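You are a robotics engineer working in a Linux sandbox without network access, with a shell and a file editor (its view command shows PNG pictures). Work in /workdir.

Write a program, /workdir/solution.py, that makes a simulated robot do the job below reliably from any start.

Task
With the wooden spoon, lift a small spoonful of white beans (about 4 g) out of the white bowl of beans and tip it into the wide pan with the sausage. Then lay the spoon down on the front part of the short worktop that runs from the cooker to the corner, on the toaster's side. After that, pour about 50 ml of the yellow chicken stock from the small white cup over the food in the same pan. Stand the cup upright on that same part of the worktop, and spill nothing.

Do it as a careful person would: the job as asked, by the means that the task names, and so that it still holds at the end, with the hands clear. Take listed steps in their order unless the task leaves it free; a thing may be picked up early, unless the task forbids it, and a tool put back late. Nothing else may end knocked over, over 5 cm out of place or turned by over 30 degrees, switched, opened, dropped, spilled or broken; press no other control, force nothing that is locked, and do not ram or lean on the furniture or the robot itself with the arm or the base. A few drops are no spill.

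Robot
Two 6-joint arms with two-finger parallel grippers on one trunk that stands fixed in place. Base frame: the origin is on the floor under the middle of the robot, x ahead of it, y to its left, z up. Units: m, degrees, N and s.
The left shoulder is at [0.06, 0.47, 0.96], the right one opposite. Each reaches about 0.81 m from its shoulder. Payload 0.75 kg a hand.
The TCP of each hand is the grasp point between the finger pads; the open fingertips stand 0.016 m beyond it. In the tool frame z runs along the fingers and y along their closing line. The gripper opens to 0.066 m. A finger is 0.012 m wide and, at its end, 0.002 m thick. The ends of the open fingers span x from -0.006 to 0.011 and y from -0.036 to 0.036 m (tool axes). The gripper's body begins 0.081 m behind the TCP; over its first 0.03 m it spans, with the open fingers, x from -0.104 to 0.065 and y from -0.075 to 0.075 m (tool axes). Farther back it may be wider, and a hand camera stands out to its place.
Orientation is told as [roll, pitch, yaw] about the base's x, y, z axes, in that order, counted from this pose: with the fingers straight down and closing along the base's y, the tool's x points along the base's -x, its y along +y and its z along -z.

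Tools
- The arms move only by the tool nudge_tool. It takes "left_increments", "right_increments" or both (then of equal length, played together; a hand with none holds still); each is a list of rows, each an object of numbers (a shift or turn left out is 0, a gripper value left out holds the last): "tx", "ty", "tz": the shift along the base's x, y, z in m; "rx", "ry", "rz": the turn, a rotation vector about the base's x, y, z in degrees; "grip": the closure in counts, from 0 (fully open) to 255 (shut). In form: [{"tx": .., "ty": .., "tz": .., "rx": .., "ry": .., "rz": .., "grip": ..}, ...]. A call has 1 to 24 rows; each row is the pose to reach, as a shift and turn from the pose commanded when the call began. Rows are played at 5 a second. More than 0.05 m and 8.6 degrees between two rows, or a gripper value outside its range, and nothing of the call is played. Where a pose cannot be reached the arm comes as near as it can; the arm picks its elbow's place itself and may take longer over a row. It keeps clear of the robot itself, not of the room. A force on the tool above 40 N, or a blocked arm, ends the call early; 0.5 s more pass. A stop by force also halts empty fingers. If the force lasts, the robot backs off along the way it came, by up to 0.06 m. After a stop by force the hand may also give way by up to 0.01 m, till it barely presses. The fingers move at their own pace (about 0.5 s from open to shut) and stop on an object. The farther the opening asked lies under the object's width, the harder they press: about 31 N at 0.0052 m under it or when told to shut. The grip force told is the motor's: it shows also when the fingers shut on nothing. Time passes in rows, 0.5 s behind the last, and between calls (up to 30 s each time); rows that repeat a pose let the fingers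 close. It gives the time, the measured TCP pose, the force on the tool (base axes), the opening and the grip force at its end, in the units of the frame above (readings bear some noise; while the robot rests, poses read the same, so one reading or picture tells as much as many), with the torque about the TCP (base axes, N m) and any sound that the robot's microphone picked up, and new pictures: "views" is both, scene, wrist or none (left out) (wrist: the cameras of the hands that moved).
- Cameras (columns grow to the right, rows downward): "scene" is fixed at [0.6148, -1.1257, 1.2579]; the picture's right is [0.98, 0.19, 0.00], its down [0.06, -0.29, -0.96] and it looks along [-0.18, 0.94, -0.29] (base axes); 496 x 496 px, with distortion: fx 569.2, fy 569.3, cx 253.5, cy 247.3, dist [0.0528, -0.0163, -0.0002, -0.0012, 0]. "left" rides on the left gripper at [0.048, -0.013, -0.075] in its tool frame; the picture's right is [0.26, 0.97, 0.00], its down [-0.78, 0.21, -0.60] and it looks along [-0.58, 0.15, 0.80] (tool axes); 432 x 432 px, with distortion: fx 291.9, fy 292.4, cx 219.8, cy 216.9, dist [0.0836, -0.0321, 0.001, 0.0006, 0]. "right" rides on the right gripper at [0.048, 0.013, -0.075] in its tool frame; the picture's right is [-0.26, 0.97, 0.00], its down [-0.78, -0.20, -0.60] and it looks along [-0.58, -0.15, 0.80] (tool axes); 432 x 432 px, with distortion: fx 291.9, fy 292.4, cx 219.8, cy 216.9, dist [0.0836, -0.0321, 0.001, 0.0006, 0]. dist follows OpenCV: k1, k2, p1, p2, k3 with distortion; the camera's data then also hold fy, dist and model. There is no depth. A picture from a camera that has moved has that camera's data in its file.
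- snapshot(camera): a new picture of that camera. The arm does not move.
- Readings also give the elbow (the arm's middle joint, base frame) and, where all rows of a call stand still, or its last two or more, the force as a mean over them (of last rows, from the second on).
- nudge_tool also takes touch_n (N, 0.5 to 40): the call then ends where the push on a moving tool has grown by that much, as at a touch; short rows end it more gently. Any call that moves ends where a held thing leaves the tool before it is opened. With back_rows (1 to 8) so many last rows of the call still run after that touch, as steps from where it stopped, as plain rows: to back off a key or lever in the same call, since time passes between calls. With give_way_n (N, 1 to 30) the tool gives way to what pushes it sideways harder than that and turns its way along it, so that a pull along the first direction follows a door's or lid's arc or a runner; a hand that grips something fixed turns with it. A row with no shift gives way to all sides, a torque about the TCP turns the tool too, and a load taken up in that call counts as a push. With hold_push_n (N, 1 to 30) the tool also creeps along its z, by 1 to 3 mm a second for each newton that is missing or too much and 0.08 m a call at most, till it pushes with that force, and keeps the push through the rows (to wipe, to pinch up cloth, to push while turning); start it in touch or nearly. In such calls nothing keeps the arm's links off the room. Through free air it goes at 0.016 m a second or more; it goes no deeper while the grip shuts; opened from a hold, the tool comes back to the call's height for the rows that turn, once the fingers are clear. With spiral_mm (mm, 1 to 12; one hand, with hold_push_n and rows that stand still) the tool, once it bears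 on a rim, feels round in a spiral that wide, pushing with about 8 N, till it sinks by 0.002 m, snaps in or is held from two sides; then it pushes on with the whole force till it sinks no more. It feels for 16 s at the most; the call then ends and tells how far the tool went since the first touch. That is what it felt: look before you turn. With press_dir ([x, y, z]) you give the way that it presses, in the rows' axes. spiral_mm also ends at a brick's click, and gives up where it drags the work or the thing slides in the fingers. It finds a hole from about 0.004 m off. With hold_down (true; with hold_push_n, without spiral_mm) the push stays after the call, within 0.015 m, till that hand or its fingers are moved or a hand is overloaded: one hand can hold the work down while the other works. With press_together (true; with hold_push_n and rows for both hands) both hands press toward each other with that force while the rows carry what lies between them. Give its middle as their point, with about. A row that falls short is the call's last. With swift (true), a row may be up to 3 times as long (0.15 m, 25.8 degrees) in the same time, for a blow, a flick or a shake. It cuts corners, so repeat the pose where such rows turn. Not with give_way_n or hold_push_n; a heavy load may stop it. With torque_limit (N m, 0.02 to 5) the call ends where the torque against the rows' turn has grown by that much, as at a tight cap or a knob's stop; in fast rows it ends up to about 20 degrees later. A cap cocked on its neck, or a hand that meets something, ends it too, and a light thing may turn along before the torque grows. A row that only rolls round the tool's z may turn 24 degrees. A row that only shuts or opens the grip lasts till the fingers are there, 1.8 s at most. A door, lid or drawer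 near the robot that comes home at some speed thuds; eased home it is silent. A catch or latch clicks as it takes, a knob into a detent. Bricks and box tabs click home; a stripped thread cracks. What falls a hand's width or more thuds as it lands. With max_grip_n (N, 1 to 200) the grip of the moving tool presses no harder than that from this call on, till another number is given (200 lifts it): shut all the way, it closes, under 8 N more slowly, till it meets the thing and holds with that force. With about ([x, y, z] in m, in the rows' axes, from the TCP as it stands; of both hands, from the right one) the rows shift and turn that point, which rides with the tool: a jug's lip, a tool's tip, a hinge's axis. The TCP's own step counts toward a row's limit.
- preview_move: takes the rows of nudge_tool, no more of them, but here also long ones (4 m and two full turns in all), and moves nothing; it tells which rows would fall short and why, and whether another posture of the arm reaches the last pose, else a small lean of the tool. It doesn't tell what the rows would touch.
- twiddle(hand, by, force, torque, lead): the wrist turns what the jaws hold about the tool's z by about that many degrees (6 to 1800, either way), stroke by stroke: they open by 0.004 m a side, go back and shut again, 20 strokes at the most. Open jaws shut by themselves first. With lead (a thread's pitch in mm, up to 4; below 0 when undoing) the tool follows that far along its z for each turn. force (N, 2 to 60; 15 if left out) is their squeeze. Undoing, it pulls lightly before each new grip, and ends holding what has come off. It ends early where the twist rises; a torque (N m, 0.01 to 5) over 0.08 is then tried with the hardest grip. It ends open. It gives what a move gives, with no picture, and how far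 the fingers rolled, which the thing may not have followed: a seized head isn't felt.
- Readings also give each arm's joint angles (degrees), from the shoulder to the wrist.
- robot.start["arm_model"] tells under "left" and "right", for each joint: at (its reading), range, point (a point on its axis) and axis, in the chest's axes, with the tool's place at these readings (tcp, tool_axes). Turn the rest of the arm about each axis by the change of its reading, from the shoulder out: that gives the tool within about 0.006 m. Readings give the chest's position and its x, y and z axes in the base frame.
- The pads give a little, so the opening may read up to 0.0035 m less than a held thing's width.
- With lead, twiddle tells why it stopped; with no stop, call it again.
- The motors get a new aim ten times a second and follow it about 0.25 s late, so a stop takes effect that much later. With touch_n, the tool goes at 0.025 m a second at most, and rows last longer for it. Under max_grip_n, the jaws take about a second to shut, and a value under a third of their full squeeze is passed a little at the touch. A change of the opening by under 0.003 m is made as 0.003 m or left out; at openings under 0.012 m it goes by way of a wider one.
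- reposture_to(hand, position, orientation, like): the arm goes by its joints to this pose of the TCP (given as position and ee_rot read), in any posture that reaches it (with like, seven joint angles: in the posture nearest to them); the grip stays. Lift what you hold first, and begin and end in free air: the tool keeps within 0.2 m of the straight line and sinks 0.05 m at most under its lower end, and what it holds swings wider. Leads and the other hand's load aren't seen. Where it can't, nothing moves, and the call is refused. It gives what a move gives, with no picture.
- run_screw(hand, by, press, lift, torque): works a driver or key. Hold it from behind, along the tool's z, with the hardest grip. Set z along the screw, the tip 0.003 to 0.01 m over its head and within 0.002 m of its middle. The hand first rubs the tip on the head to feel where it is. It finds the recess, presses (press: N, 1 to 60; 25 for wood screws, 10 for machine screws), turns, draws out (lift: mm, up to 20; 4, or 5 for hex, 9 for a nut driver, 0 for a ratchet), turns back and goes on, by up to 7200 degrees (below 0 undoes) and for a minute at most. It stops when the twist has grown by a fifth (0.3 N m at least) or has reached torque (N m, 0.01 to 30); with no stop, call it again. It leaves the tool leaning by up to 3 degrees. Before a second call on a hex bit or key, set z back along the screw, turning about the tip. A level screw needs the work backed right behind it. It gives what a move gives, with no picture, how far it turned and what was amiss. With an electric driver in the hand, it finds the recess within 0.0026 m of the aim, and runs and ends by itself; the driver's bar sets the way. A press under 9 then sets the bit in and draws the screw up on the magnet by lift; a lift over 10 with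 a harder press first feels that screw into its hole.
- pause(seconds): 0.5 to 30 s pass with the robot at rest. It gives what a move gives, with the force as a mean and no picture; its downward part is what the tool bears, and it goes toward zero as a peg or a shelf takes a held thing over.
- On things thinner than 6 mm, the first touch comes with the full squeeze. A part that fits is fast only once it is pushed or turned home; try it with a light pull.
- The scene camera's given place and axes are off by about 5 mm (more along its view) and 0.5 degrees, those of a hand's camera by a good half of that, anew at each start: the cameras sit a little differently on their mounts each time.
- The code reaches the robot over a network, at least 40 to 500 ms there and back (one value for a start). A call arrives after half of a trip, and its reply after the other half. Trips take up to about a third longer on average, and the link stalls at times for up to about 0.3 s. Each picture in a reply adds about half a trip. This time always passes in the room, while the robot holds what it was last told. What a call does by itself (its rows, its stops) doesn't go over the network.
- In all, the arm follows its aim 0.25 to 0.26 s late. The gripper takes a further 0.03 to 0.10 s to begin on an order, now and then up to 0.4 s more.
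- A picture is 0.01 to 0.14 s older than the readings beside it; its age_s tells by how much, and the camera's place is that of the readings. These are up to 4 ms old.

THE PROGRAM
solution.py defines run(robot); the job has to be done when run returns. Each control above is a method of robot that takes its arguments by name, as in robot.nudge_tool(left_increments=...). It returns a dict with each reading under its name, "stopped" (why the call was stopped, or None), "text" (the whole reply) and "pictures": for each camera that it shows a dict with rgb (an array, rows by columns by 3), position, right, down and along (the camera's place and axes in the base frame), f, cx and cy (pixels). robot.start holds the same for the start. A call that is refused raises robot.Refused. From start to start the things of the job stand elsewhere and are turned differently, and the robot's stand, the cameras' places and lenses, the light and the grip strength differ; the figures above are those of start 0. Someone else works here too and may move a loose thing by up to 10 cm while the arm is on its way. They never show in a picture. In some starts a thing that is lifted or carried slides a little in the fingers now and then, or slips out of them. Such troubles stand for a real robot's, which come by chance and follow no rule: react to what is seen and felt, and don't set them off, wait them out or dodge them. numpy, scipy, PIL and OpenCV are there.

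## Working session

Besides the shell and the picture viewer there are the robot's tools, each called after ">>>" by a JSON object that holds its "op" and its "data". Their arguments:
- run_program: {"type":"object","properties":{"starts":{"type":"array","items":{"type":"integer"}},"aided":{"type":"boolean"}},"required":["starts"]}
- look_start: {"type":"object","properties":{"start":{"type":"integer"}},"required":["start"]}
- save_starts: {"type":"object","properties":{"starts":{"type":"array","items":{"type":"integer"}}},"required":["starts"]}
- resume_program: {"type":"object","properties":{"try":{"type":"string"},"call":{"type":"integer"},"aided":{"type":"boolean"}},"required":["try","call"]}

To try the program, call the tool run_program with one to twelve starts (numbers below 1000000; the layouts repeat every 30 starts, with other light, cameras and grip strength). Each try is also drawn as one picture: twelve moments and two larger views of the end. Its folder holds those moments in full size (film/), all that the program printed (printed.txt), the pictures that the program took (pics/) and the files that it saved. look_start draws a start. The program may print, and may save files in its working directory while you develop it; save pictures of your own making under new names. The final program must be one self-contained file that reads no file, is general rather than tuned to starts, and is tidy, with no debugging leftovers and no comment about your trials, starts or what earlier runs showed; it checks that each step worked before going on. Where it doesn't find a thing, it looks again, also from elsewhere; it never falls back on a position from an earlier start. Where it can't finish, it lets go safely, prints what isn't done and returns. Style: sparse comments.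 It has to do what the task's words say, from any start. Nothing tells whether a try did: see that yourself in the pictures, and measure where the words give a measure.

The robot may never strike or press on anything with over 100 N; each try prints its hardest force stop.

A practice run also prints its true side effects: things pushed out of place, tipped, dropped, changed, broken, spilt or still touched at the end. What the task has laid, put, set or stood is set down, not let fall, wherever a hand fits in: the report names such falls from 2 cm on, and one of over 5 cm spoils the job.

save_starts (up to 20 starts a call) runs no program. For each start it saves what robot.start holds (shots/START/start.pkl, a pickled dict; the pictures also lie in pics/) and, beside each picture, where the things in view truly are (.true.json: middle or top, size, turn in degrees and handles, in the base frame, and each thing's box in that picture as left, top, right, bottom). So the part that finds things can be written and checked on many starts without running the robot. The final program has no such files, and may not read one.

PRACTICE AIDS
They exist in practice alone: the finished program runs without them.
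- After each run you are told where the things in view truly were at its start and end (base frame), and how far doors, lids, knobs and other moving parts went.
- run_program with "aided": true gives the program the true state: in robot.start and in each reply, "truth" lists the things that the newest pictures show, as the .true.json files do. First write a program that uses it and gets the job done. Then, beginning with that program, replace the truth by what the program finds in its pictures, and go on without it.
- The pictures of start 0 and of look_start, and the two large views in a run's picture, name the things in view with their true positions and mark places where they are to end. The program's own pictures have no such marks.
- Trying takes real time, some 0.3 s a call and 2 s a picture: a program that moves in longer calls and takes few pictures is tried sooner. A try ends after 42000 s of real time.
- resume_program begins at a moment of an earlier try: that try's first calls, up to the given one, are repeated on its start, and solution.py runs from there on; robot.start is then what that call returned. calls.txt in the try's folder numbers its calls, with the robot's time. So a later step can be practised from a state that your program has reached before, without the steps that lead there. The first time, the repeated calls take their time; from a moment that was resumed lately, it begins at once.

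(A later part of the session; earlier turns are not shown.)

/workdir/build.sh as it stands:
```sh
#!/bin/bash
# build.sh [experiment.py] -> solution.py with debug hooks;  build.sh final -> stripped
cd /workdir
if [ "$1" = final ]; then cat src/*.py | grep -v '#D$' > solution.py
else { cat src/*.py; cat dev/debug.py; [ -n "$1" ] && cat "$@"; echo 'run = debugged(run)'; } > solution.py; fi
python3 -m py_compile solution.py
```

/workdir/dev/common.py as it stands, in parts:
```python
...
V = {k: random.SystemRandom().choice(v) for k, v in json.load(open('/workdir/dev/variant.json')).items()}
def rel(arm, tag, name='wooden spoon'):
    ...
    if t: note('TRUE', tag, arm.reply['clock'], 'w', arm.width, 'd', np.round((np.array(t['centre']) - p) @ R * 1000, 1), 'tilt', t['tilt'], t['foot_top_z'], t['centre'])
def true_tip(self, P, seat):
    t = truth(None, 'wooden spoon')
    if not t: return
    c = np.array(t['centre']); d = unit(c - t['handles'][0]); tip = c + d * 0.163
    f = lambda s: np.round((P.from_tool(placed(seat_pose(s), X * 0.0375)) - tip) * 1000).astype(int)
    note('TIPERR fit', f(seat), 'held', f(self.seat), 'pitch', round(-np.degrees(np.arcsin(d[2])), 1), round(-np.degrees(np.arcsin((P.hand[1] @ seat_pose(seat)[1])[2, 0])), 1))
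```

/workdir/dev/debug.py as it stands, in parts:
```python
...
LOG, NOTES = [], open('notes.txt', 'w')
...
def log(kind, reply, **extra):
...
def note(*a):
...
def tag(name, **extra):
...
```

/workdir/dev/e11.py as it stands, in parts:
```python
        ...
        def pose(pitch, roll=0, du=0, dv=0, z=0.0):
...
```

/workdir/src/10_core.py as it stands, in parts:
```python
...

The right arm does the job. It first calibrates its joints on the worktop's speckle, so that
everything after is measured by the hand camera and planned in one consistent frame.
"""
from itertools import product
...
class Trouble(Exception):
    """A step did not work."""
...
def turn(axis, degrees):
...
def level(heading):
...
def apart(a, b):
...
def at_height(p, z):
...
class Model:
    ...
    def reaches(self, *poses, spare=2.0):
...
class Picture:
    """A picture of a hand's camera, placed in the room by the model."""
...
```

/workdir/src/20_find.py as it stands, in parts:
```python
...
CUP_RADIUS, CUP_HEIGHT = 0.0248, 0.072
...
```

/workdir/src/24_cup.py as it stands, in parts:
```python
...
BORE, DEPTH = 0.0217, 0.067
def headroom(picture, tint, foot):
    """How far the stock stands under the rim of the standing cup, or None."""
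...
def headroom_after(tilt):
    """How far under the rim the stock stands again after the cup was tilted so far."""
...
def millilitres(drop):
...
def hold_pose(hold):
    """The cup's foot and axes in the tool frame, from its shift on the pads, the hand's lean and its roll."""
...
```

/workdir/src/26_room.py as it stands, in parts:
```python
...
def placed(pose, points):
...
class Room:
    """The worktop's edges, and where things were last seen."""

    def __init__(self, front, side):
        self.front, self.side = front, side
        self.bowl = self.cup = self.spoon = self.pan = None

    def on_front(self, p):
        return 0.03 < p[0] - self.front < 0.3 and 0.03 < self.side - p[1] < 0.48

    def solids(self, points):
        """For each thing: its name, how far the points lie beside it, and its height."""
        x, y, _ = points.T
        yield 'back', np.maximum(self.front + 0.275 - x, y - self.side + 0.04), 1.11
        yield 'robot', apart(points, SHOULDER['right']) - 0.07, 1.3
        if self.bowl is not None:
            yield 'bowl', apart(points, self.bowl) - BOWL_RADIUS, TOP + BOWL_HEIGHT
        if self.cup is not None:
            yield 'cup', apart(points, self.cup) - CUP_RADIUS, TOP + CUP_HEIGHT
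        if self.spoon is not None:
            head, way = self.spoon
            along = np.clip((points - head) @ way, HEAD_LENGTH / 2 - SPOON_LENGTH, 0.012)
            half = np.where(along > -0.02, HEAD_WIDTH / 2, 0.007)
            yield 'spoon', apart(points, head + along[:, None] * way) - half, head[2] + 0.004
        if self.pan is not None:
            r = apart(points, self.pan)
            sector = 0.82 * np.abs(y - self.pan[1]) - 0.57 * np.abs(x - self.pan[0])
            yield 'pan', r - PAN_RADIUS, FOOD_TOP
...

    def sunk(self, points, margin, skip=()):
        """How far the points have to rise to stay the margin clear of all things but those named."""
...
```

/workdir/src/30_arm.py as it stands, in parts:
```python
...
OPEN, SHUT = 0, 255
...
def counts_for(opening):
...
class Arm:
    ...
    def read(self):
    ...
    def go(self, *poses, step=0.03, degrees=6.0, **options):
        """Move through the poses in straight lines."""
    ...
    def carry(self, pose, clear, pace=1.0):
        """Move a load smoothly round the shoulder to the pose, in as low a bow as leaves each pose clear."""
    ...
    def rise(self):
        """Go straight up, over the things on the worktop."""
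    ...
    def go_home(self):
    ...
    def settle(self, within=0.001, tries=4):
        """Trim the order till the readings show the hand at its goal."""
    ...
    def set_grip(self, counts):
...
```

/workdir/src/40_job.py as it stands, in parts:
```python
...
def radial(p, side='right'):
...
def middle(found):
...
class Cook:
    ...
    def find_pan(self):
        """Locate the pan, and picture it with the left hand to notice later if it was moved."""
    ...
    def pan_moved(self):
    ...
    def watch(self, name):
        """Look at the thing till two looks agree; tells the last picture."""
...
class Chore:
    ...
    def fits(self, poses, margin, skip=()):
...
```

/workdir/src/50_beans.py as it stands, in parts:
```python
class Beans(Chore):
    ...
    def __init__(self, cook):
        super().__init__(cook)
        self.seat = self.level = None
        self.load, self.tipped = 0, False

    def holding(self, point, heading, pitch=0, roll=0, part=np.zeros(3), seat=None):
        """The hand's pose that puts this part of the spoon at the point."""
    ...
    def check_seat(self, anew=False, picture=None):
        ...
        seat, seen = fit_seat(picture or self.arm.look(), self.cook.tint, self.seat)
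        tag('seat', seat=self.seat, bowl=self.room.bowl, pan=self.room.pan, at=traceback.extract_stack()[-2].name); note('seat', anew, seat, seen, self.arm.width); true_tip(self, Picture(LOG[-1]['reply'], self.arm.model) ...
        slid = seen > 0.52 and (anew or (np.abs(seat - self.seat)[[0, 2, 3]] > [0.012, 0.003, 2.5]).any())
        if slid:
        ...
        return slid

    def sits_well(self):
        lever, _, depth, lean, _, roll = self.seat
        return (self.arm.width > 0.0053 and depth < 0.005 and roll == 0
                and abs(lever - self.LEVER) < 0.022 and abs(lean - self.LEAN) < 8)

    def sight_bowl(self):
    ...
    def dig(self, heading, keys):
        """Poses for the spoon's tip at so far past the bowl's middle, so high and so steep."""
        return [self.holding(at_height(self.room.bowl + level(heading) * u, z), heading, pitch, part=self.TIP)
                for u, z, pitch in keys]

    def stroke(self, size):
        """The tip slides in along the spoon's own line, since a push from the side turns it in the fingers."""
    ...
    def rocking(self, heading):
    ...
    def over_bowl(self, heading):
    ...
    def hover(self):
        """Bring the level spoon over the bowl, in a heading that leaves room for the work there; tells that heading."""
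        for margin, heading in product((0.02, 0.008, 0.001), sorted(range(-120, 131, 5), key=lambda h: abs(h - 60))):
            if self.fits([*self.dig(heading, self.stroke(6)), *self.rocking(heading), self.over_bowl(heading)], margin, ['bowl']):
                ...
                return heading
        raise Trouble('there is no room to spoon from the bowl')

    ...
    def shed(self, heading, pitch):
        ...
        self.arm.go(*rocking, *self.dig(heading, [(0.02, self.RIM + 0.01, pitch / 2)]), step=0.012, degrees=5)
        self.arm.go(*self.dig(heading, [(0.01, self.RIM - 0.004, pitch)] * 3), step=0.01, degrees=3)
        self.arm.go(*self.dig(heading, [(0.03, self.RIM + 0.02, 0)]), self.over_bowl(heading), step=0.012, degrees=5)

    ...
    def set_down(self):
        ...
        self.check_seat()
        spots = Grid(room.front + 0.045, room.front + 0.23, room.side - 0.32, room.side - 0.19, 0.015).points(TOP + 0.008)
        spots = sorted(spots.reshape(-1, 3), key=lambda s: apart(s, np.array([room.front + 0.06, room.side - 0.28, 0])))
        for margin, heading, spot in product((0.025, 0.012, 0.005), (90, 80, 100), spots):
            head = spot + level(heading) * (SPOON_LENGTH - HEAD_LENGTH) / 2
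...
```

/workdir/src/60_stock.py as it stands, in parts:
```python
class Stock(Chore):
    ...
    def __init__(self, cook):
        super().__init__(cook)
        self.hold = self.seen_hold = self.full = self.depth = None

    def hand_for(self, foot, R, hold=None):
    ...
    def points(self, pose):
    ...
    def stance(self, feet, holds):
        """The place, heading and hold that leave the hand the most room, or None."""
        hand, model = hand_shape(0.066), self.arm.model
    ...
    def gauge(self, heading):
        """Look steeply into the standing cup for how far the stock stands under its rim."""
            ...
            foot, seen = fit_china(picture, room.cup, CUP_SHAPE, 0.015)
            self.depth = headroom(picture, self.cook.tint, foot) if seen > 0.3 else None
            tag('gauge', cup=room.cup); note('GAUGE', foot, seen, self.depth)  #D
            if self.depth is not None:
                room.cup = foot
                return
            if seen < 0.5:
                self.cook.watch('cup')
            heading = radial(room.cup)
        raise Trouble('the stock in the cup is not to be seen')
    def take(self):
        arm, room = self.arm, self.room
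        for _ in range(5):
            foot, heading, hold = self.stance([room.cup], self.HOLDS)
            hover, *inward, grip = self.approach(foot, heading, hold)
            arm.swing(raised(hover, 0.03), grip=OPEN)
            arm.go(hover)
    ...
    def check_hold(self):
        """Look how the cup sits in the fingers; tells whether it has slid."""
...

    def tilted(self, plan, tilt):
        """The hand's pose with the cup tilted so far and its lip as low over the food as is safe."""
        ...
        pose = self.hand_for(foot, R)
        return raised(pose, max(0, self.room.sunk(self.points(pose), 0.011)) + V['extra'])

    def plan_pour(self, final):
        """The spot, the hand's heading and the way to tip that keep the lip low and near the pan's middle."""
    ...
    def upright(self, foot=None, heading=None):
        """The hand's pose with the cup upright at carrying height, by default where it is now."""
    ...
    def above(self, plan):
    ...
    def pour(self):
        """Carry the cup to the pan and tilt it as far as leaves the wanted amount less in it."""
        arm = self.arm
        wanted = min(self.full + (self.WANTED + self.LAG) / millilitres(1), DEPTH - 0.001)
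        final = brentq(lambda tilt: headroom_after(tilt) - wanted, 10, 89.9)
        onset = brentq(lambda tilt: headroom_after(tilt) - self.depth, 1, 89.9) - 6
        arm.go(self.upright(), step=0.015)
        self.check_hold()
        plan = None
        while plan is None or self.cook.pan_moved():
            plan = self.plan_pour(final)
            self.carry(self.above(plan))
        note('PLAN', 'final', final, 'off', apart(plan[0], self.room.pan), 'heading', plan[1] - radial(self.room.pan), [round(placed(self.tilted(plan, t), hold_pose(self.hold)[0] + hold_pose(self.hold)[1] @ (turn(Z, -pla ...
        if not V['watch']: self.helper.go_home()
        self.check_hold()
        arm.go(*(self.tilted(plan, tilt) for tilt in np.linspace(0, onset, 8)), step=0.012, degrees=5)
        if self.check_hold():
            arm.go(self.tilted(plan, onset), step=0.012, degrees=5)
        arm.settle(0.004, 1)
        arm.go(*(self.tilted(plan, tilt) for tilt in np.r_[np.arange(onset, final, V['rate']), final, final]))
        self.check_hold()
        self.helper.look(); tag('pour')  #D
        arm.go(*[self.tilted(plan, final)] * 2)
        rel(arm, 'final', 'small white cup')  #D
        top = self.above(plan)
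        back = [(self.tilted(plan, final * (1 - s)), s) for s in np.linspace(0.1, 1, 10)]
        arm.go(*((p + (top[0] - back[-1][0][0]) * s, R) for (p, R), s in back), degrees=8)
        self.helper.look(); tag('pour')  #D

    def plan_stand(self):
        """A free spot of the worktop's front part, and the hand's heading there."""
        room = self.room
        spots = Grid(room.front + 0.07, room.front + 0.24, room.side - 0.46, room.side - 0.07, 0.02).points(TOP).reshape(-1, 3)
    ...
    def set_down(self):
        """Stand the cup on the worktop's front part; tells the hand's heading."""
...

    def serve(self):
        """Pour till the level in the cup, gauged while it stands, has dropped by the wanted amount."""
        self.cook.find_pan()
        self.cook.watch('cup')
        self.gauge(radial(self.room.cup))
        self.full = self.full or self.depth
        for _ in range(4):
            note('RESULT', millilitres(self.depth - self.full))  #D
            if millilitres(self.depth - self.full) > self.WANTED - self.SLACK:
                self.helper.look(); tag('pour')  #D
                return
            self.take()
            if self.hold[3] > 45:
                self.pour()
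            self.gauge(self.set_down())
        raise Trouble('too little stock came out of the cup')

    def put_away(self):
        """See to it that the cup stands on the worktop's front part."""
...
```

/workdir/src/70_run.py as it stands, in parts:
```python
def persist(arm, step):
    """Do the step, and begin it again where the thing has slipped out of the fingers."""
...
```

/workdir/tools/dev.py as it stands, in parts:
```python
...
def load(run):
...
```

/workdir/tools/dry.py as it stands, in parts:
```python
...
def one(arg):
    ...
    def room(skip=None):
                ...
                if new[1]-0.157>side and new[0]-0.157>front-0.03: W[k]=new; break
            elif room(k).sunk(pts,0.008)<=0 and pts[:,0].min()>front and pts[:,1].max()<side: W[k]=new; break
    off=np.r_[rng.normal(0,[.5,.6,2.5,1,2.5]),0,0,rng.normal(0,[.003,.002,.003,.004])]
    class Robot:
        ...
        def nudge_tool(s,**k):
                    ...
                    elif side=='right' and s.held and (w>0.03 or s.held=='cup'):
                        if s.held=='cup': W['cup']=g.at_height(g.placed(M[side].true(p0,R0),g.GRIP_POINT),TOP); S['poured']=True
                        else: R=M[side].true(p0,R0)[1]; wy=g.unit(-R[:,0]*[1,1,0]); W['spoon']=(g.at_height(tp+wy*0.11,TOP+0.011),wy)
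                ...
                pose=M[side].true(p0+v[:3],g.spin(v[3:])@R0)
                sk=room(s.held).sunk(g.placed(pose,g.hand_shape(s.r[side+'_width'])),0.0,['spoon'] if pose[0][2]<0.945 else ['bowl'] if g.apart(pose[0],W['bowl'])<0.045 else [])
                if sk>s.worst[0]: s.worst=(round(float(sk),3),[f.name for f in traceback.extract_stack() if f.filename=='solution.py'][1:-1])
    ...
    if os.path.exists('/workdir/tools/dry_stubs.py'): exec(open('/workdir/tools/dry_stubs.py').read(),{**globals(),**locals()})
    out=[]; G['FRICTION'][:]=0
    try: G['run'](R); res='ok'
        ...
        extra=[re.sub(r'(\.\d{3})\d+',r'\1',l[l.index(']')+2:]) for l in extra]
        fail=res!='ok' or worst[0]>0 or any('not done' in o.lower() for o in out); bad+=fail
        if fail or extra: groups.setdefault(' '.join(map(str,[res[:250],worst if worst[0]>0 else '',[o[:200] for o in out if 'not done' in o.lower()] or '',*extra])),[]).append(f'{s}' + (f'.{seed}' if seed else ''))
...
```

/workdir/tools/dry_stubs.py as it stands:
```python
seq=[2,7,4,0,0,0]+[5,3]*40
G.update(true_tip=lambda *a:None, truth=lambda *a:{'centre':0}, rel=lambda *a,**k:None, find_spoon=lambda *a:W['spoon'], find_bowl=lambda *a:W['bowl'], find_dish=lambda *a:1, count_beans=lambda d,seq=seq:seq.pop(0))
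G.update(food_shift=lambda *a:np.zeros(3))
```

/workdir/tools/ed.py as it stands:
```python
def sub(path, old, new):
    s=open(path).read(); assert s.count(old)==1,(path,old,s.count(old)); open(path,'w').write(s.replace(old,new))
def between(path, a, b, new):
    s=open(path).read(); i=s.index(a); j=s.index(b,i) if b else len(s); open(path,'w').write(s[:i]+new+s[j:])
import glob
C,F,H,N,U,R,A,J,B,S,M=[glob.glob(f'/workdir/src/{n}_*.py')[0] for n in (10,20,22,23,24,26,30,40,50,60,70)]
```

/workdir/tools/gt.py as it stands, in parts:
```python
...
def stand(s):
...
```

```bash
cd /workdir && cp -r src src_bak_027 && python3 - <<'E'
exec(open('tools/ed.py').read())
sub(C,'''The right arm does the job. It first calibrates its joints on the worktop's speckle, so that
everything after is measured by the hand camera and planned in one consistent frame.
''','''The right arm does the work. It first calibrates its joints on the worktop's speckle, so that
everything after is measured by its camera and planned in one consistent frame. The left hand's
camera counts the beans on the spoon and keeps an eye on the pan.
''')
sub(R,"        self.front, self.side = front, side\n","        self.front, self.side, self.back = front, side, front + 0.275\n")
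sub(R,"np.maximum(self.front + 0.275 - x,","np.maximum(self.back - x,")
sub(R,'''"""The worktop's edges, and where things were last seen."""''','''"""The worktop's edges, the line behind which it is crowded, and where things were last seen."""''')

sub(S,"        self.hold = self.seen_hold = self.full = self.depth = None\n","        self.hold = self.seen_hold = self.depth = None\n        self.poured, self.tipped = 0, False\n")
sub(S,"the most room, or None.","the most room.")
sub(S,'''            self.depth = headroom(picture, self.cook.tint, foot) if seen > 0.3 else None
            tag('gauge', cup=room.cup); note('GAUGE', foot, seen, self.depth)  #D
            if self.depth is not None:
                room.cup = foot
                return
''','''            depth = headroom(picture, self.cook.tint, foot) if seen > 0.3 else None
            tag('gauge', cup=room.cup); note('GAUGE', foot, seen, depth)  #D
            if depth is not None:
                self.poured += millilitres(depth - self.depth) if self.tipped else 0
                room.cup, self.depth, self.tipped = foot, depth, False
                note('RESULT', self.poured)  #D
                return
''')
sub(S,'''        for _ in range(5):
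            foot, heading, hold = self.stance([room.cup], self.HOLDS)
''','''        for _ in range(5):
            room.back = max(room.back, room.cup[0] + 0.05)
            foot, heading, hold = self.stance([room.cup], self.HOLDS)
''')
sub(S,'''    def tilted(self, plan, tilt):''','''    def sits_well(self):
        """Whether the fingers have the cup's middle, well away from the lip."""
        return abs(self.hold[0]) < 0.014 and abs(self.hold[2]) < 0.018 and 42 < self.hold[3] < 70

    def tilted(self, plan, tilt):''')
sub(S,"max(0, self.room.sunk(self.points(pose), 0.011)) + V['extra'])","max(0, self.room.sunk(self.points(pose), 0.011)) + 0.005)")
between(S,"        arm.go(self.upright(), step=0.015)\n        self.check_hold()\n        plan = None","    def plan_stand",'''        arm.go(self.upright(), step=0.015)
        self.check_hold()
        plan = None
        while self.sits_well() and (plan is None or self.cook.pan_moved()):
            plan = self.plan_pour(final)
            self.carry(self.above(plan))
            plan = None if self.check_hold() else plan
        if not self.sits_well():
            return
        note('PLAN', 'final', final, 'off', apart(plan[0], self.room.pan), 'heading', plan[1] - radial(self.room.pan), [round(placed(self.tilted(plan, t), hold_pose(self.hold)[0] + hold_pose(self.hold)[1] @ (turn(Z, -plan[1]) @ plan[2] * CUP_RADIUS + Z * CUP_HEIGHT))[2], 3) for t in (35, 50, final)])  #D
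        if V['dry']: self.poured = 50; return  #D
        self.helper.go_home()
        arm.go(*(self.tilted(plan, tilt) for tilt in np.linspace(0, onset, 8)), step=0.012, degrees=5)
        if self.check_hold():
            arm.go(self.tilted(plan, onset), step=0.012, degrees=5)
        arm.settle(0.004, 1)
        self.tipped = True
        arm.go(*(self.tilted(plan, tilt) for tilt in np.r_[np.arange(onset, final, 4), final, final]))
        self.check_hold()
        arm.go(*[self.tilted(plan, final)] * 2)
        rel(arm, 'final', 'small white cup')  #D
        top = self.above(plan)
        back = [(self.tilted(plan, final * (1 - s)), s) for s in np.linspace(0.1, 1, 10)]
        arm.go(*((p + (top[0] - back[-1][0][0]) * s, R) for (p, R), s in back), degrees=8)

''')
s=open(S).read(); s='\n'.join(l for l in s.split('\n') if "tag('pour')" not in l); open(S,'w').write(s)
between(S,"    def serve(self):","    def put_away",'''    def serve(self):
        """Pour till the level in the cup, gauged while it stands, has dropped by the wanted amount."""
        if self.arm.holds:
            self.set_down()
        self.cook.find_pan()
        self.cook.watch('cup')
        self.gauge(radial(self.room.cup))
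        for _ in range(6):
            if self.poured > self.WANTED - self.SLACK:
                return
            self.take()
            self.pour()
            self.gauge(self.set_down())
        raise Trouble('too little stock came out of the cup')

''')
sub(S,"min(self.full + (self.WANTED + self.LAG) / millilitres(1)","min(self.depth + (self.WANTED + self.LAG - self.poured) / millilitres(1)")
E
sed -n 95,135p src/60_stock.py
```

```text
        hold, seen = fit_hold(self.arm.look(), self.hold)
        tag('held'); note('hold', hold, seen); rel(self.arm, 'held', 'small white cup')  #D
        if self.arm.width < 0.02:
            raise Lost('the cup left the fingers')
        slid = seen > 0.4 and (np.abs(hold - self.seen_hold) > [0.002, 1, 0.002, 3.5, 90]).any()
        if slid:
            self.hold, self.seen_hold = np.r_[hold[:4], 0], hold
        return slid

    def sits_well(self):
        """Whether the fingers have the cup's middle, well away from the lip."""
        return abs(self.hold[0]) < 0.014 and abs(self.hold[2]) < 0.018 and 42 < self.hold[3] < 70

    def tilted(self, plan, tilt):
        """The hand's pose with the cup tilted so far and its lip as low over the food as is safe."""
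        spot, heading, way = plan
        tip = turn(np.cross(Z, way), tilt)
        foot, R = at_height(spot, 0.985) - tip @ (way * CUP_RADIUS + Z * CUP_HEIGHT), tip @ turn(Z, heading)
        pose = self.hand_for(foot, R)
        return raised(pose, max(0, self.room.sunk(self.points(pose), 0.011)) + 0.005)

    def plan_pour(self, final):
        """The spot, the hand's heading and the way to tip that keep the lip low and near the pan's middle."""
        pan, plans = self.room.pan, []
        out = radial(pan)
        for (heading, way), aside in product(((-10, -85), (-20, -80), (-30, -80), (-40, -85), (-50, -85)), (-0.02, 0, 0.02, 0.04)):
            for back in np.arange(0, 0.116, 0.005):
                plan = pan - level(out) * back + level(out + 90) * aside, out + heading, level(out + way)
                poses = []
                for tilt in (final, 50, 35, 20, 0):
                    poses.append(self.tilted(plan, tilt))
                    if not self.arm.model.reaches(poses[-1], spare=1):
                        break
                else:
                    if not self.arm.model.reaches(self.above(plan), spare=0):
                        continue
                    plans.append((np.mean([p[2] for p, _ in poses[:3]]) + 0.3 * apart(plan[0], pan), plan))
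                    break
        if not plans:
            raise Trouble('the pan is out of reach')
        return min(plans, key=lambda plan: plan[0])[1]
```

```bash
cd /workdir && python3 - <<'E'
import pickle,numpy as np
for s in (0,3):
    L=pickle.load(open(f'runs/026_start{s}/log.pkl','rb'))
    idx=[i for i,l in enumerate(L) if l.get('tag')=='straddle']
    for l in L[idx[0]:idx[0]+12]:
        r=l['reply']; t=[t for t in r.get('truth',[]) if t['name']=='small white cup']
        print(s,l['kind'],l.get('side'),l.get('tag',''),r.get('clock'),np.round(r['right_position'],3),r['right_width'],r['right_finger_force'],r['stopped'],[x for x in r['text'].split('\n') if 'ound' in x or 'heard' in x], (t[0]['centre'],t[0]['tilt']) if t and l['kind']=='look' else '')
E
```

```text
0 look right straddle 360.6 [ 0.521 -0.352  0.949] 0.0659 0.1 None [] ([0.509, -0.331, 0.95], 0)
0 move right  362.6 [ 0.523 -0.351  0.95 ] 0.0418 31.0 None [] 
0 look right held 362.6 [ 0.523 -0.351  0.95 ] 0.0418 31.0 None [] ([0.508, -0.333, 0.95], 1)
0 move right  366.3 [ 0.526 -0.35   1.043] 0.0 24.0 stopped in row 7 (right hand): the held thing left the tool; the commanded pose is now the measured one [] 
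0 move right  367.6 [ 0.529 -0.35   1.047] 0.024 0.1 None [] 
0 move right  368.6 [ 0.529 -0.35   1.047] 0.024 0.1 None [] 
0 move right  372.6 [ 0.329 -0.076  1.161] 0.0656 0.1 None [] 
0 look right pan 372.6 [ 0.329 -0.076  1.161] 0.0656 0.1 None [] ([0.557, -0.374, 0.939], 89)
0 look left  346.9 [ 0.326 -0.074  1.158] 0.0659 0.1 None [] ([0.557, -0.374, 0.939], 89)
0 move right  375.6 [ 0.328 -0.355  1.15 ] 0.0656 0.1 None [] 
0 look right cup 375.6 [ 0.328 -0.355  1.15 ] 0.0656 0.1 None [] ([0.557, -0.374, 0.939], 89)
0 move right  378.3 [ 0.324 -0.267  1.099] 0.0656 0.1 None [] 
3 look right straddle 617.9 [ 0.539 -0.284  0.948] 0.0659 0.1 None [] ([0.525, -0.265, 0.95], 0)
3 move right  620.0 [ 0.541 -0.283  0.948] 0.0425 30.2 None [] 
3 look right held 620.0 [ 0.541 -0.283  0.948] 0.0425 30.2 None [] ([0.525, -0.267, 0.95], 0)
3 move right  623.8 [ 0.537 -0.276  1.04 ] 0.0 23.8 stopped in row 7 (right hand): the held thing left the tool; the commanded pose is now the measured one [] 
3 move right  625.2 [ 0.54  -0.275  1.048] 0.0241 0.1 None [] 
3 move right  626.2 [ 0.54  -0.275  1.049] 0.0241 0.0 None [] 
3 move right  629.6 [ 0.321 -0.066  1.16 ] 0.0655 0.1 None [] 
3 look right pan 629.6 [ 0.321 -0.066  1.16 ] 0.0655 0.1 None [] ([0.539, -0.259, 0.95], 0)
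3 move left  631.0 [ 0.32  -0.066  1.16 ] 0.0655 0.0 None [] 
3 look left  631.0 [ 0.32  -0.066  1.16 ] 0.0655 0.0 None [] ([0.539, -0.259, 0.95], 0)
3 move right  633.9 [ 0.326 -0.342  1.154] 0.0655 0.0 None [] 
3 look right cup 633.9 [ 0.326 -0.342  1.154] 0.0655 0.0 None [] ([0.539, -0.259, 0.95], 0)
```

```bash
cd /workdir && python3 - <<'E'
exec(open('tools/ed.py').read())
between(S,"    def pour(self):","        note('PLAN'",'''    def bring(self, final):
        """Carry the cup over the pan; tells the plan for pouring, or None if the cup needs a new grip."""
        self.arm.go(self.upright(), step=0.015)
        self.check_hold()
        for _ in range(5):
            if not self.sits_well():
                break
            plan = self.plan_pour(final)
            self.carry(self.above(plan))
            if not any((self.cook.pan_moved(), self.check_hold())):
                return plan
        return None

    def pour(self):
        """Tilt the cup over the food as far as leaves the wanted amount less in it."""
        arm = self.arm
        wanted = min(self.depth + (self.WANTED + self.LAG - self.poured) / millilitres(1), DEPTH - 0.001)
        final = brentq(lambda tilt: headroom_after(tilt) - wanted, 1, 89.9)
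        onset = brentq(lambda tilt: headroom_after(tilt) - self.depth, 1, 89.9) - 6
        plan = self.bring(final)
        if plan is None:
            return
''')
between(M,"def persist","def run",'''def persist(arm, step):
    """Do the step; after a slip or another setback, begin it again from how things then stand."""
    for tries_left in range(4, -1, -1):
        try:
            return step()
        except Trouble as trouble:
            note('SETBACK', trouble, [(f.name, f.lineno) for f in traceback.extract_tb(trouble.__traceback__)][1:])  #D
            if isinstance(trouble, Lost):
                arm.holds = None
                arm.set_grip(OPEN if arm.width > 0.02 else counts_for(0.024))
            if not tries_left:
                raise
            arm.rise()


''')
E
echo '{"dry":[0]}' > dev/variant.json; ./build.sh dev/common.py; time OMP_NUM_THREADS=1 python3 tools/dry.py 'range(30)' '[0]' SETBACK
```

```text
0,1,2,3,4,5,6,7,8,9,10,11,12,13,14,15,16,17,18,19,20,21,22,23,24,25,26,27,28,29 IndexError('list index out of range') [('persist', 1628), ('serve', 1341), ('take', 1108), ('check_seat', 1117)]  
30 runs 30 bad; rows 119.0 calls 39.0
real	0m3.605s
user	0m5.868s
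sys	0m0.567s
```

```bash
cd /workdir && python3 - <<'E'
exec(open('tools/ed.py').read())
sub(B,"true_tip(self, Picture(LOG[-1]['reply'], self.arm.model), seat)","true_tip(self, seat)")
sub('dev/common.py',"def true_tip(self, P, seat):\n","def true_tip(self, seat):\n    P = Picture(LOG[-1]['reply'], self.arm.model)\n")
E
./build.sh dev/common.py; time OMP_NUM_THREADS=1 python3 tools/dry.py 'range(30)' '[0]' SETBACK
```

```text
1 ok  ['Not done: pour the stock, stand the cup on the worktop (too little stock came out of the cup).'] SETBACK too little stock came out of the cup [('serve', 1610)] SETBACK too little stock came out of the cup [('serve', 1610)] SETBACK too little stock came out of the cup [('serve', 1610)] SETBACK too little stock came out of the cup [('serve', 1610)] SETBACK too little stock came out of the cup [('serve', 1610)]
30 runs 1 bad; rows 1156.0 calls 190.0
real	0m35.549s
user	1m7.143s
sys	0m0.589s
```

```bash
cd /workdir && python3 - <<'E'
exec(open('tools/ed.py').read())
sub('tools/dry.py',"; S['poured']=True","")
sub('tools/dry.py',"                sk=room(s.held)","                if s.held=='cup' and side=='right' and abs(pose[1][2,1])>0.6: S['poured']=True\n                sk=room(s.held)")
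sub('tools/dry.py',"        fail=res","        extra=list(dict.fromkeys(extra))\n        fail=res")
E
time OMP_NUM_THREADS=1 python3 tools/dry.py 'range(30)' '[0,1,2,3,4]' SETBACK
```

```text
4,6,21,4.1,21.1,4.2,6.2,21.2,8.3,4.4,6.4,21.4 ok  ['Not done: pour the stock, stand the cup on the worktop (too little stock came out of the cup).'] SETBACK too little stock came out of the cup [('serve', 1610)]
1.1,10.2 ok  ['Not done: tip the beans into the pan, lay the spoon down, pour the stock, stand the cup on the worktop (there is no room to spoon from the bowl).'] SETBACK there is no room to spoon from the bowl [('serve', 1342), ('fill', 1304), ('hover', 1204)]
6.1,12.1,22.1 ok  ['Not done: lay the spoon down, pour the stock, stand the cup on the worktop (there is no room for the spoon on the worktop).', 'Not done: bring the hands clear (there is no room for the spoon on the worktop).'] SETBACK there is no room for the spoon on the worktop [('put_away', 1349), ('set_down', 1372)]
3.2 ok (0.18, ['persist', 'serve', 'take', 'go']) 
23.2 ok (0.176, ['persist', 'serve', 'take', 'go']) 
19.3,23.3,24.3 ok  ['Not done: pour the stock, stand the cup on the worktop (the pan is out of reach).'] SETBACK the pan is out of reach [('serve', 1608), ('pour', 1550), ('bring', 1538), ('plan_pour', 1518)]
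10.4,29.4 ok (0.003, ['persist', 'serve', 'fill', 'reseat', 'go']) 
150 runs 24 bad; rows 1293.0 calls 235.0
real	3m3.374s
user	5m57.208s
sys	0m1.480s
```

```bash
cd /workdir && python3 - <<'E'
exec(open('tools/ed.py').read())
sub('tools/dry.py',"abs(pose[1][2,1])>0.6","abs(pose[1][2,1])>0.3")
sub('tools/dry.py',"    out=[]; G['FRICTION']","    G['note']('WORLD',{k:np.round((g.middle(v) if k!='spoon' else v[0])[:2]-[front,side],3).tolist() for k,v in W.items()},round(front,3),round(side,3))\n    out=[]; G['FRICTION']")
E
OMP_NUM_THREADS=1 python3 tools/dry.py '[1,6,12,22]' '[1]' 'WORLD' | cut -c1-400;  OMP_NUM_THREADS=1 python3 tools/dry.py '[3,10,23,4]' '[2]' 'WORLD|stance' | cut -c1-500
```

```text
1.1 ok  ['Not done: tip the beans into the pan, lay the spoon down, pour the stock, stand the cup on the worktop (there is no room to spoon from the bowl).'] WORLD {'spoon': [0.046, -0.092], 'bowl': [0.157, -0.116], 'cup': [0.17, -0.095], 'pan': [0.205, 0.238]} 0.3 -0.135
6.1 ok  ['Not done: lay the spoon down, pour the stock, stand the cup on the worktop (there is no room for the spoon on the worktop).', 'Not done: bring the hands clear (there is no room for the spoon on the worktop).'] WORLD {'spoon': [0.046, -0.092], 'bowl': [0.154, -0.259], 'cup': [0.196, -0.094], 'pan': [0.075, 0.201]} 0.3 -0.135
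12.1 ok  ['Not done: lay the spoon down, pour the stock, stand the cup on the worktop (there is no room for the spoon on the worktop).', 'Not done: bring the hands clear (there is no room for the spoon on the worktop).'] WORLD {'spoon': [0.046, -0.092], 'bowl': [0.152, -0.27], 'cup': [0.203, -0.151], 'pan': [0.205, 0.238]} 0.3 -0.135
22.1 ok  ['Not done: lay the spoon down, pour the stock, stand the cup on the worktop (there is no room for the spoon on the worktop).', 'Not done: bring the hands clear (there is no room for the spoon on the worktop).'] WORLD {'spoon': [0.027, -0.284], 'bowl': [0.14, -0.268], 'cup': [0.236, -0.143], 'pan': [0.133, 0.187]} 0.35 -0.135
4 runs 4 bad; rows 544.0 calls 101.0
3.2 ok (0.18, ['persist', 'serve', 'take', 'go'])  WORLD {'spoon': [0.046, -0.092], 'bowl': [0.178, -0.305], 'cup': [0.237, -0.19], 'pan': [0.205, 0.238]} 0.3 -0.135 stance 0.004 [ 0.536 -0.324  0.914 ] -56 [ 0.      0.     -0.004 40.      0.    ] stance 0.02 [ 0.47  -0.255  0.914] -32 [ 0.      0.     -0.004 40.      0.    ] stance 0.02 [ 0.47  -0.255  0.914] -72 [ 0.  0.  0. 55.  0.]
10.2 ok  ['Not done: tip the beans into the pan, lay the spoon down, pour the stock, stand the cup on the worktop (there is no room to spoon from the bowl).'] WORLD {'spoon': [0.046, -0.092], 'bowl': [0.178, -0.305], 'cup': [0.182, -0.124], 'pan': [0.142, 0.193]} 0.4 -0.135
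23.2 ok (0.176, ['persist', 'serve', 'take', 'go'])  WORLD {'spoon': [0.046, -0.092], 'bowl': [0.18, -0.384], 'cup': [0.234, -0.262], 'pan': [0.205, 0.238]} 0.35 -0.135 stance 0.004 [ 0.583 -0.397  0.914 ] -32 [ 0.  0.  0. 55.  0.] stance 0.02 [ 0.54  -0.255  0.914] -48 [ 0.  0.  0. 55.  0.]
4.2 ok   WORLD {'spoon': [0.046, -0.092], 'bowl': [0.178, -0.305], 'cup': [0.113, -0.116], 'pan': [0.126, 0.197]} 0.3 -0.185 stance 0.012 [ 0.412 -0.301  0.914 ] -88 [ 0.      0.     -0.002 48.      0.    ] stance 0.02 [ 0.47  -0.305  0.914] -32 [ 0.      0.     -0.002 48.      0.    ]
4 runs 3 bad; rows 774.0 calls 141.0
```

View /workdir/runs/026_start14/film.png

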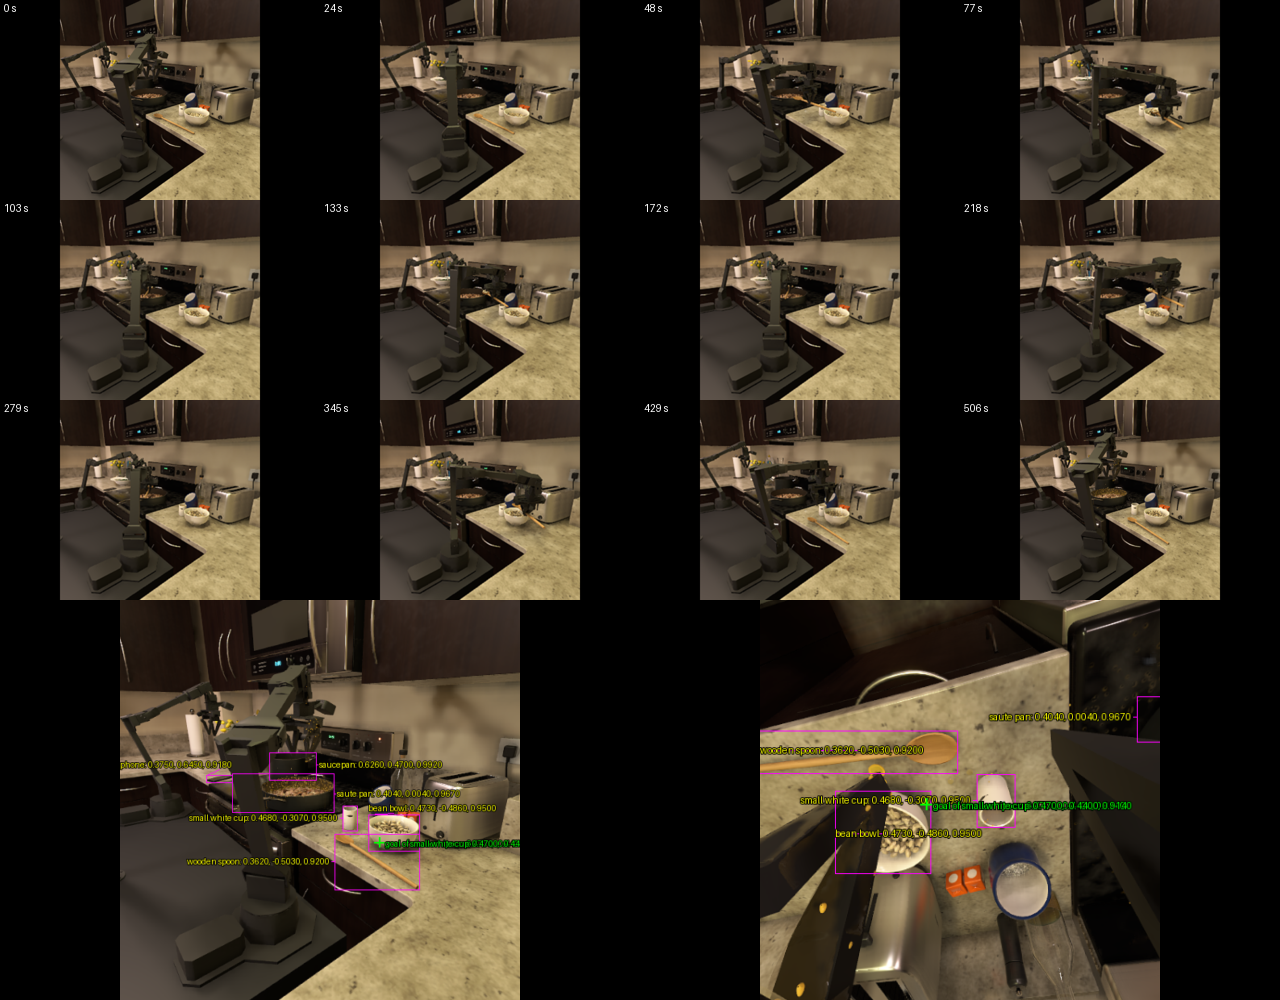

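```bash
cd /workdir && python3 - <<'E'
exec(open('tools/ed.py').read())
sub(B,"room.side - 0.32, room.side - 0.19, 0.015)","room.side - 0.41, room.side - 0.165, 0.015)")
sub(B,"product((0.025, 0.012, 0.005), (90, 80, 100), spots)","product((0.025, 0.012, 0.005, 0.001), (90, 80, 100, 65), spots)")
sub(B,"for margin, heading in product((0.02, 0.008, 0.001), sorted(range(-120, 131, 5), key=lambda h: abs(h - 60))):","for margin, heading in product((0.02, 0.008, 0.001, -0.006), sorted(range(-120, 131, 5), key=lambda h: abs(h - 60))):")
sub('tools/dry.py',"elif room(k).sunk(pts,0.008)<=0","elif room(k).sunk(np.vstack([pts,g.middle(new)]),0.008)<=0")
E
./build.sh dev/common.py; OMP_NUM_THREADS=1 python3 tools/dry.py '[1,6,12,22,10,21]' '[1,2,5,6]' 'SETBACK' | cut -c1-400
```

```text
1.1 ok (0.004, ['persist', 'serve', 'fill', 'reseat', 'go']) ['Not done: pour the stock, stand the cup on the worktop (there is no room for the hand at the cup).'] SETBACK there is no room for the hand at the cup [('serve', 1607), ('take', 1451), ('stance', 1426)]
22.1 ok (0.18, ['persist', 'serve', 'take', 'go']) 
10.2,10.6 ok  ['Not done: tip the beans into the pan, lay the spoon down, pour the stock, stand the cup on the worktop (there is no room to spoon from the bowl).'] SETBACK there is no room to spoon from the bowl [('serve', 1342), ('fill', 1304), ('hover', 1204)]
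24 runs 4 bad; rows 837.0 calls 150.0
```

```bash
cd /workdir && python3 - <<'E'
exec(open('tools/ed.py').read())
sub(B,"        self.load, self.tipped = 0, False\n","        self.load, self.tipped, self.steepest = 0, False, 46\n")
sub(B,'''        return [self.holding(at_height(self.room.bowl + level(heading) * u, z), heading, pitch, part=self.TIP)
                for u, z, pitch in keys]''','''        return [self.holding(at_height(self.room.bowl + level(heading) * u, z), heading, min(pitch, self.steepest),
                             part=self.TIP) for u, z, pitch in keys]''')
between(B,"        for margin, heading in product((0.02, 0.008, 0.001, -0.006)","        raise Trouble('there is no room to spoon",'''        keys = (*self.stroke(6), (0.01, self.RIM - 0.004, 34))
        for margin, self.steepest in ((0.02, 46), (0.008, 46), (0.004, 42), (0.001, 38), (-0.004, 35)):
            for heading in sorted(range(-120, 131, 5), key=lambda h: abs(h - 60)):
                if self.fits([*self.dig(heading, keys), *self.rocking(heading), self.over_bowl(heading)], margin, ['bowl']):
                    note('HOVER', margin, self.steepest, heading)  #D
                    self.carry(self.over_bowl(heading))
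                    return heading
''')
sub(B,'''        self.arm.go(*self.dig(heading, [(0.01, self.RIM - 0.004, pitch)] * 3), step=0.01, degrees=3)
''','''        dips = self.dig(heading, [(0.01, self.RIM - 0.004, dip) for dip in np.arange(pitch, pitch / 2, -2)])
        self.arm.go(*[next((dip for dip in dips if self.arm.model.reaches(dip, spare=-2)), dips[-1])] * 3, step=0.01, degrees=3)
''')
E
./build.sh dev/common.py; OMP_NUM_THREADS=1 python3 tools/dry.py '[10,16,23]' '[0,2,4,6,8,10]' 'SETBACK|HOVER|EMPTY' | cut -c1-400
```

```text
10,10.8 ok   HOVER 0.02 46 45 EMPTY 0.012 50 -55
16,23,16.2,16.4,23.4,16.6,23.6,16.8,23.8,16.10,23.10 ok   HOVER 0.02 46 60 EMPTY 0.012 50 -55
10.2 ok   HOVER 0.004 42 50 EMPTY 0.012 50 -55
23.2 ok (0.176, ['persist', 'serve', 'take', 'go'])  HOVER 0.02 46 60 EMPTY 0.012 50 -55
10.4 ok (0.003, ['persist', 'serve', 'fill', 'reseat', 'go'])  HOVER 0.02 46 50 EMPTY 0.012 50 -55
10.6 ok (0.176, ['persist', 'serve', 'take', 'set_grip'])  HOVER 0.004 42 55 EMPTY 0.012 50 -55
10.10 ok   HOVER 0.02 46 50 EMPTY 0.012 50 -55
18 runs 3 bad; rows 903.0 calls 155.0
```

```bash
cd /workdir && echo '{"dry":[1]}' > dev/variant.json; ./build.sh dev/common.py
```

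```text
(no output)
```

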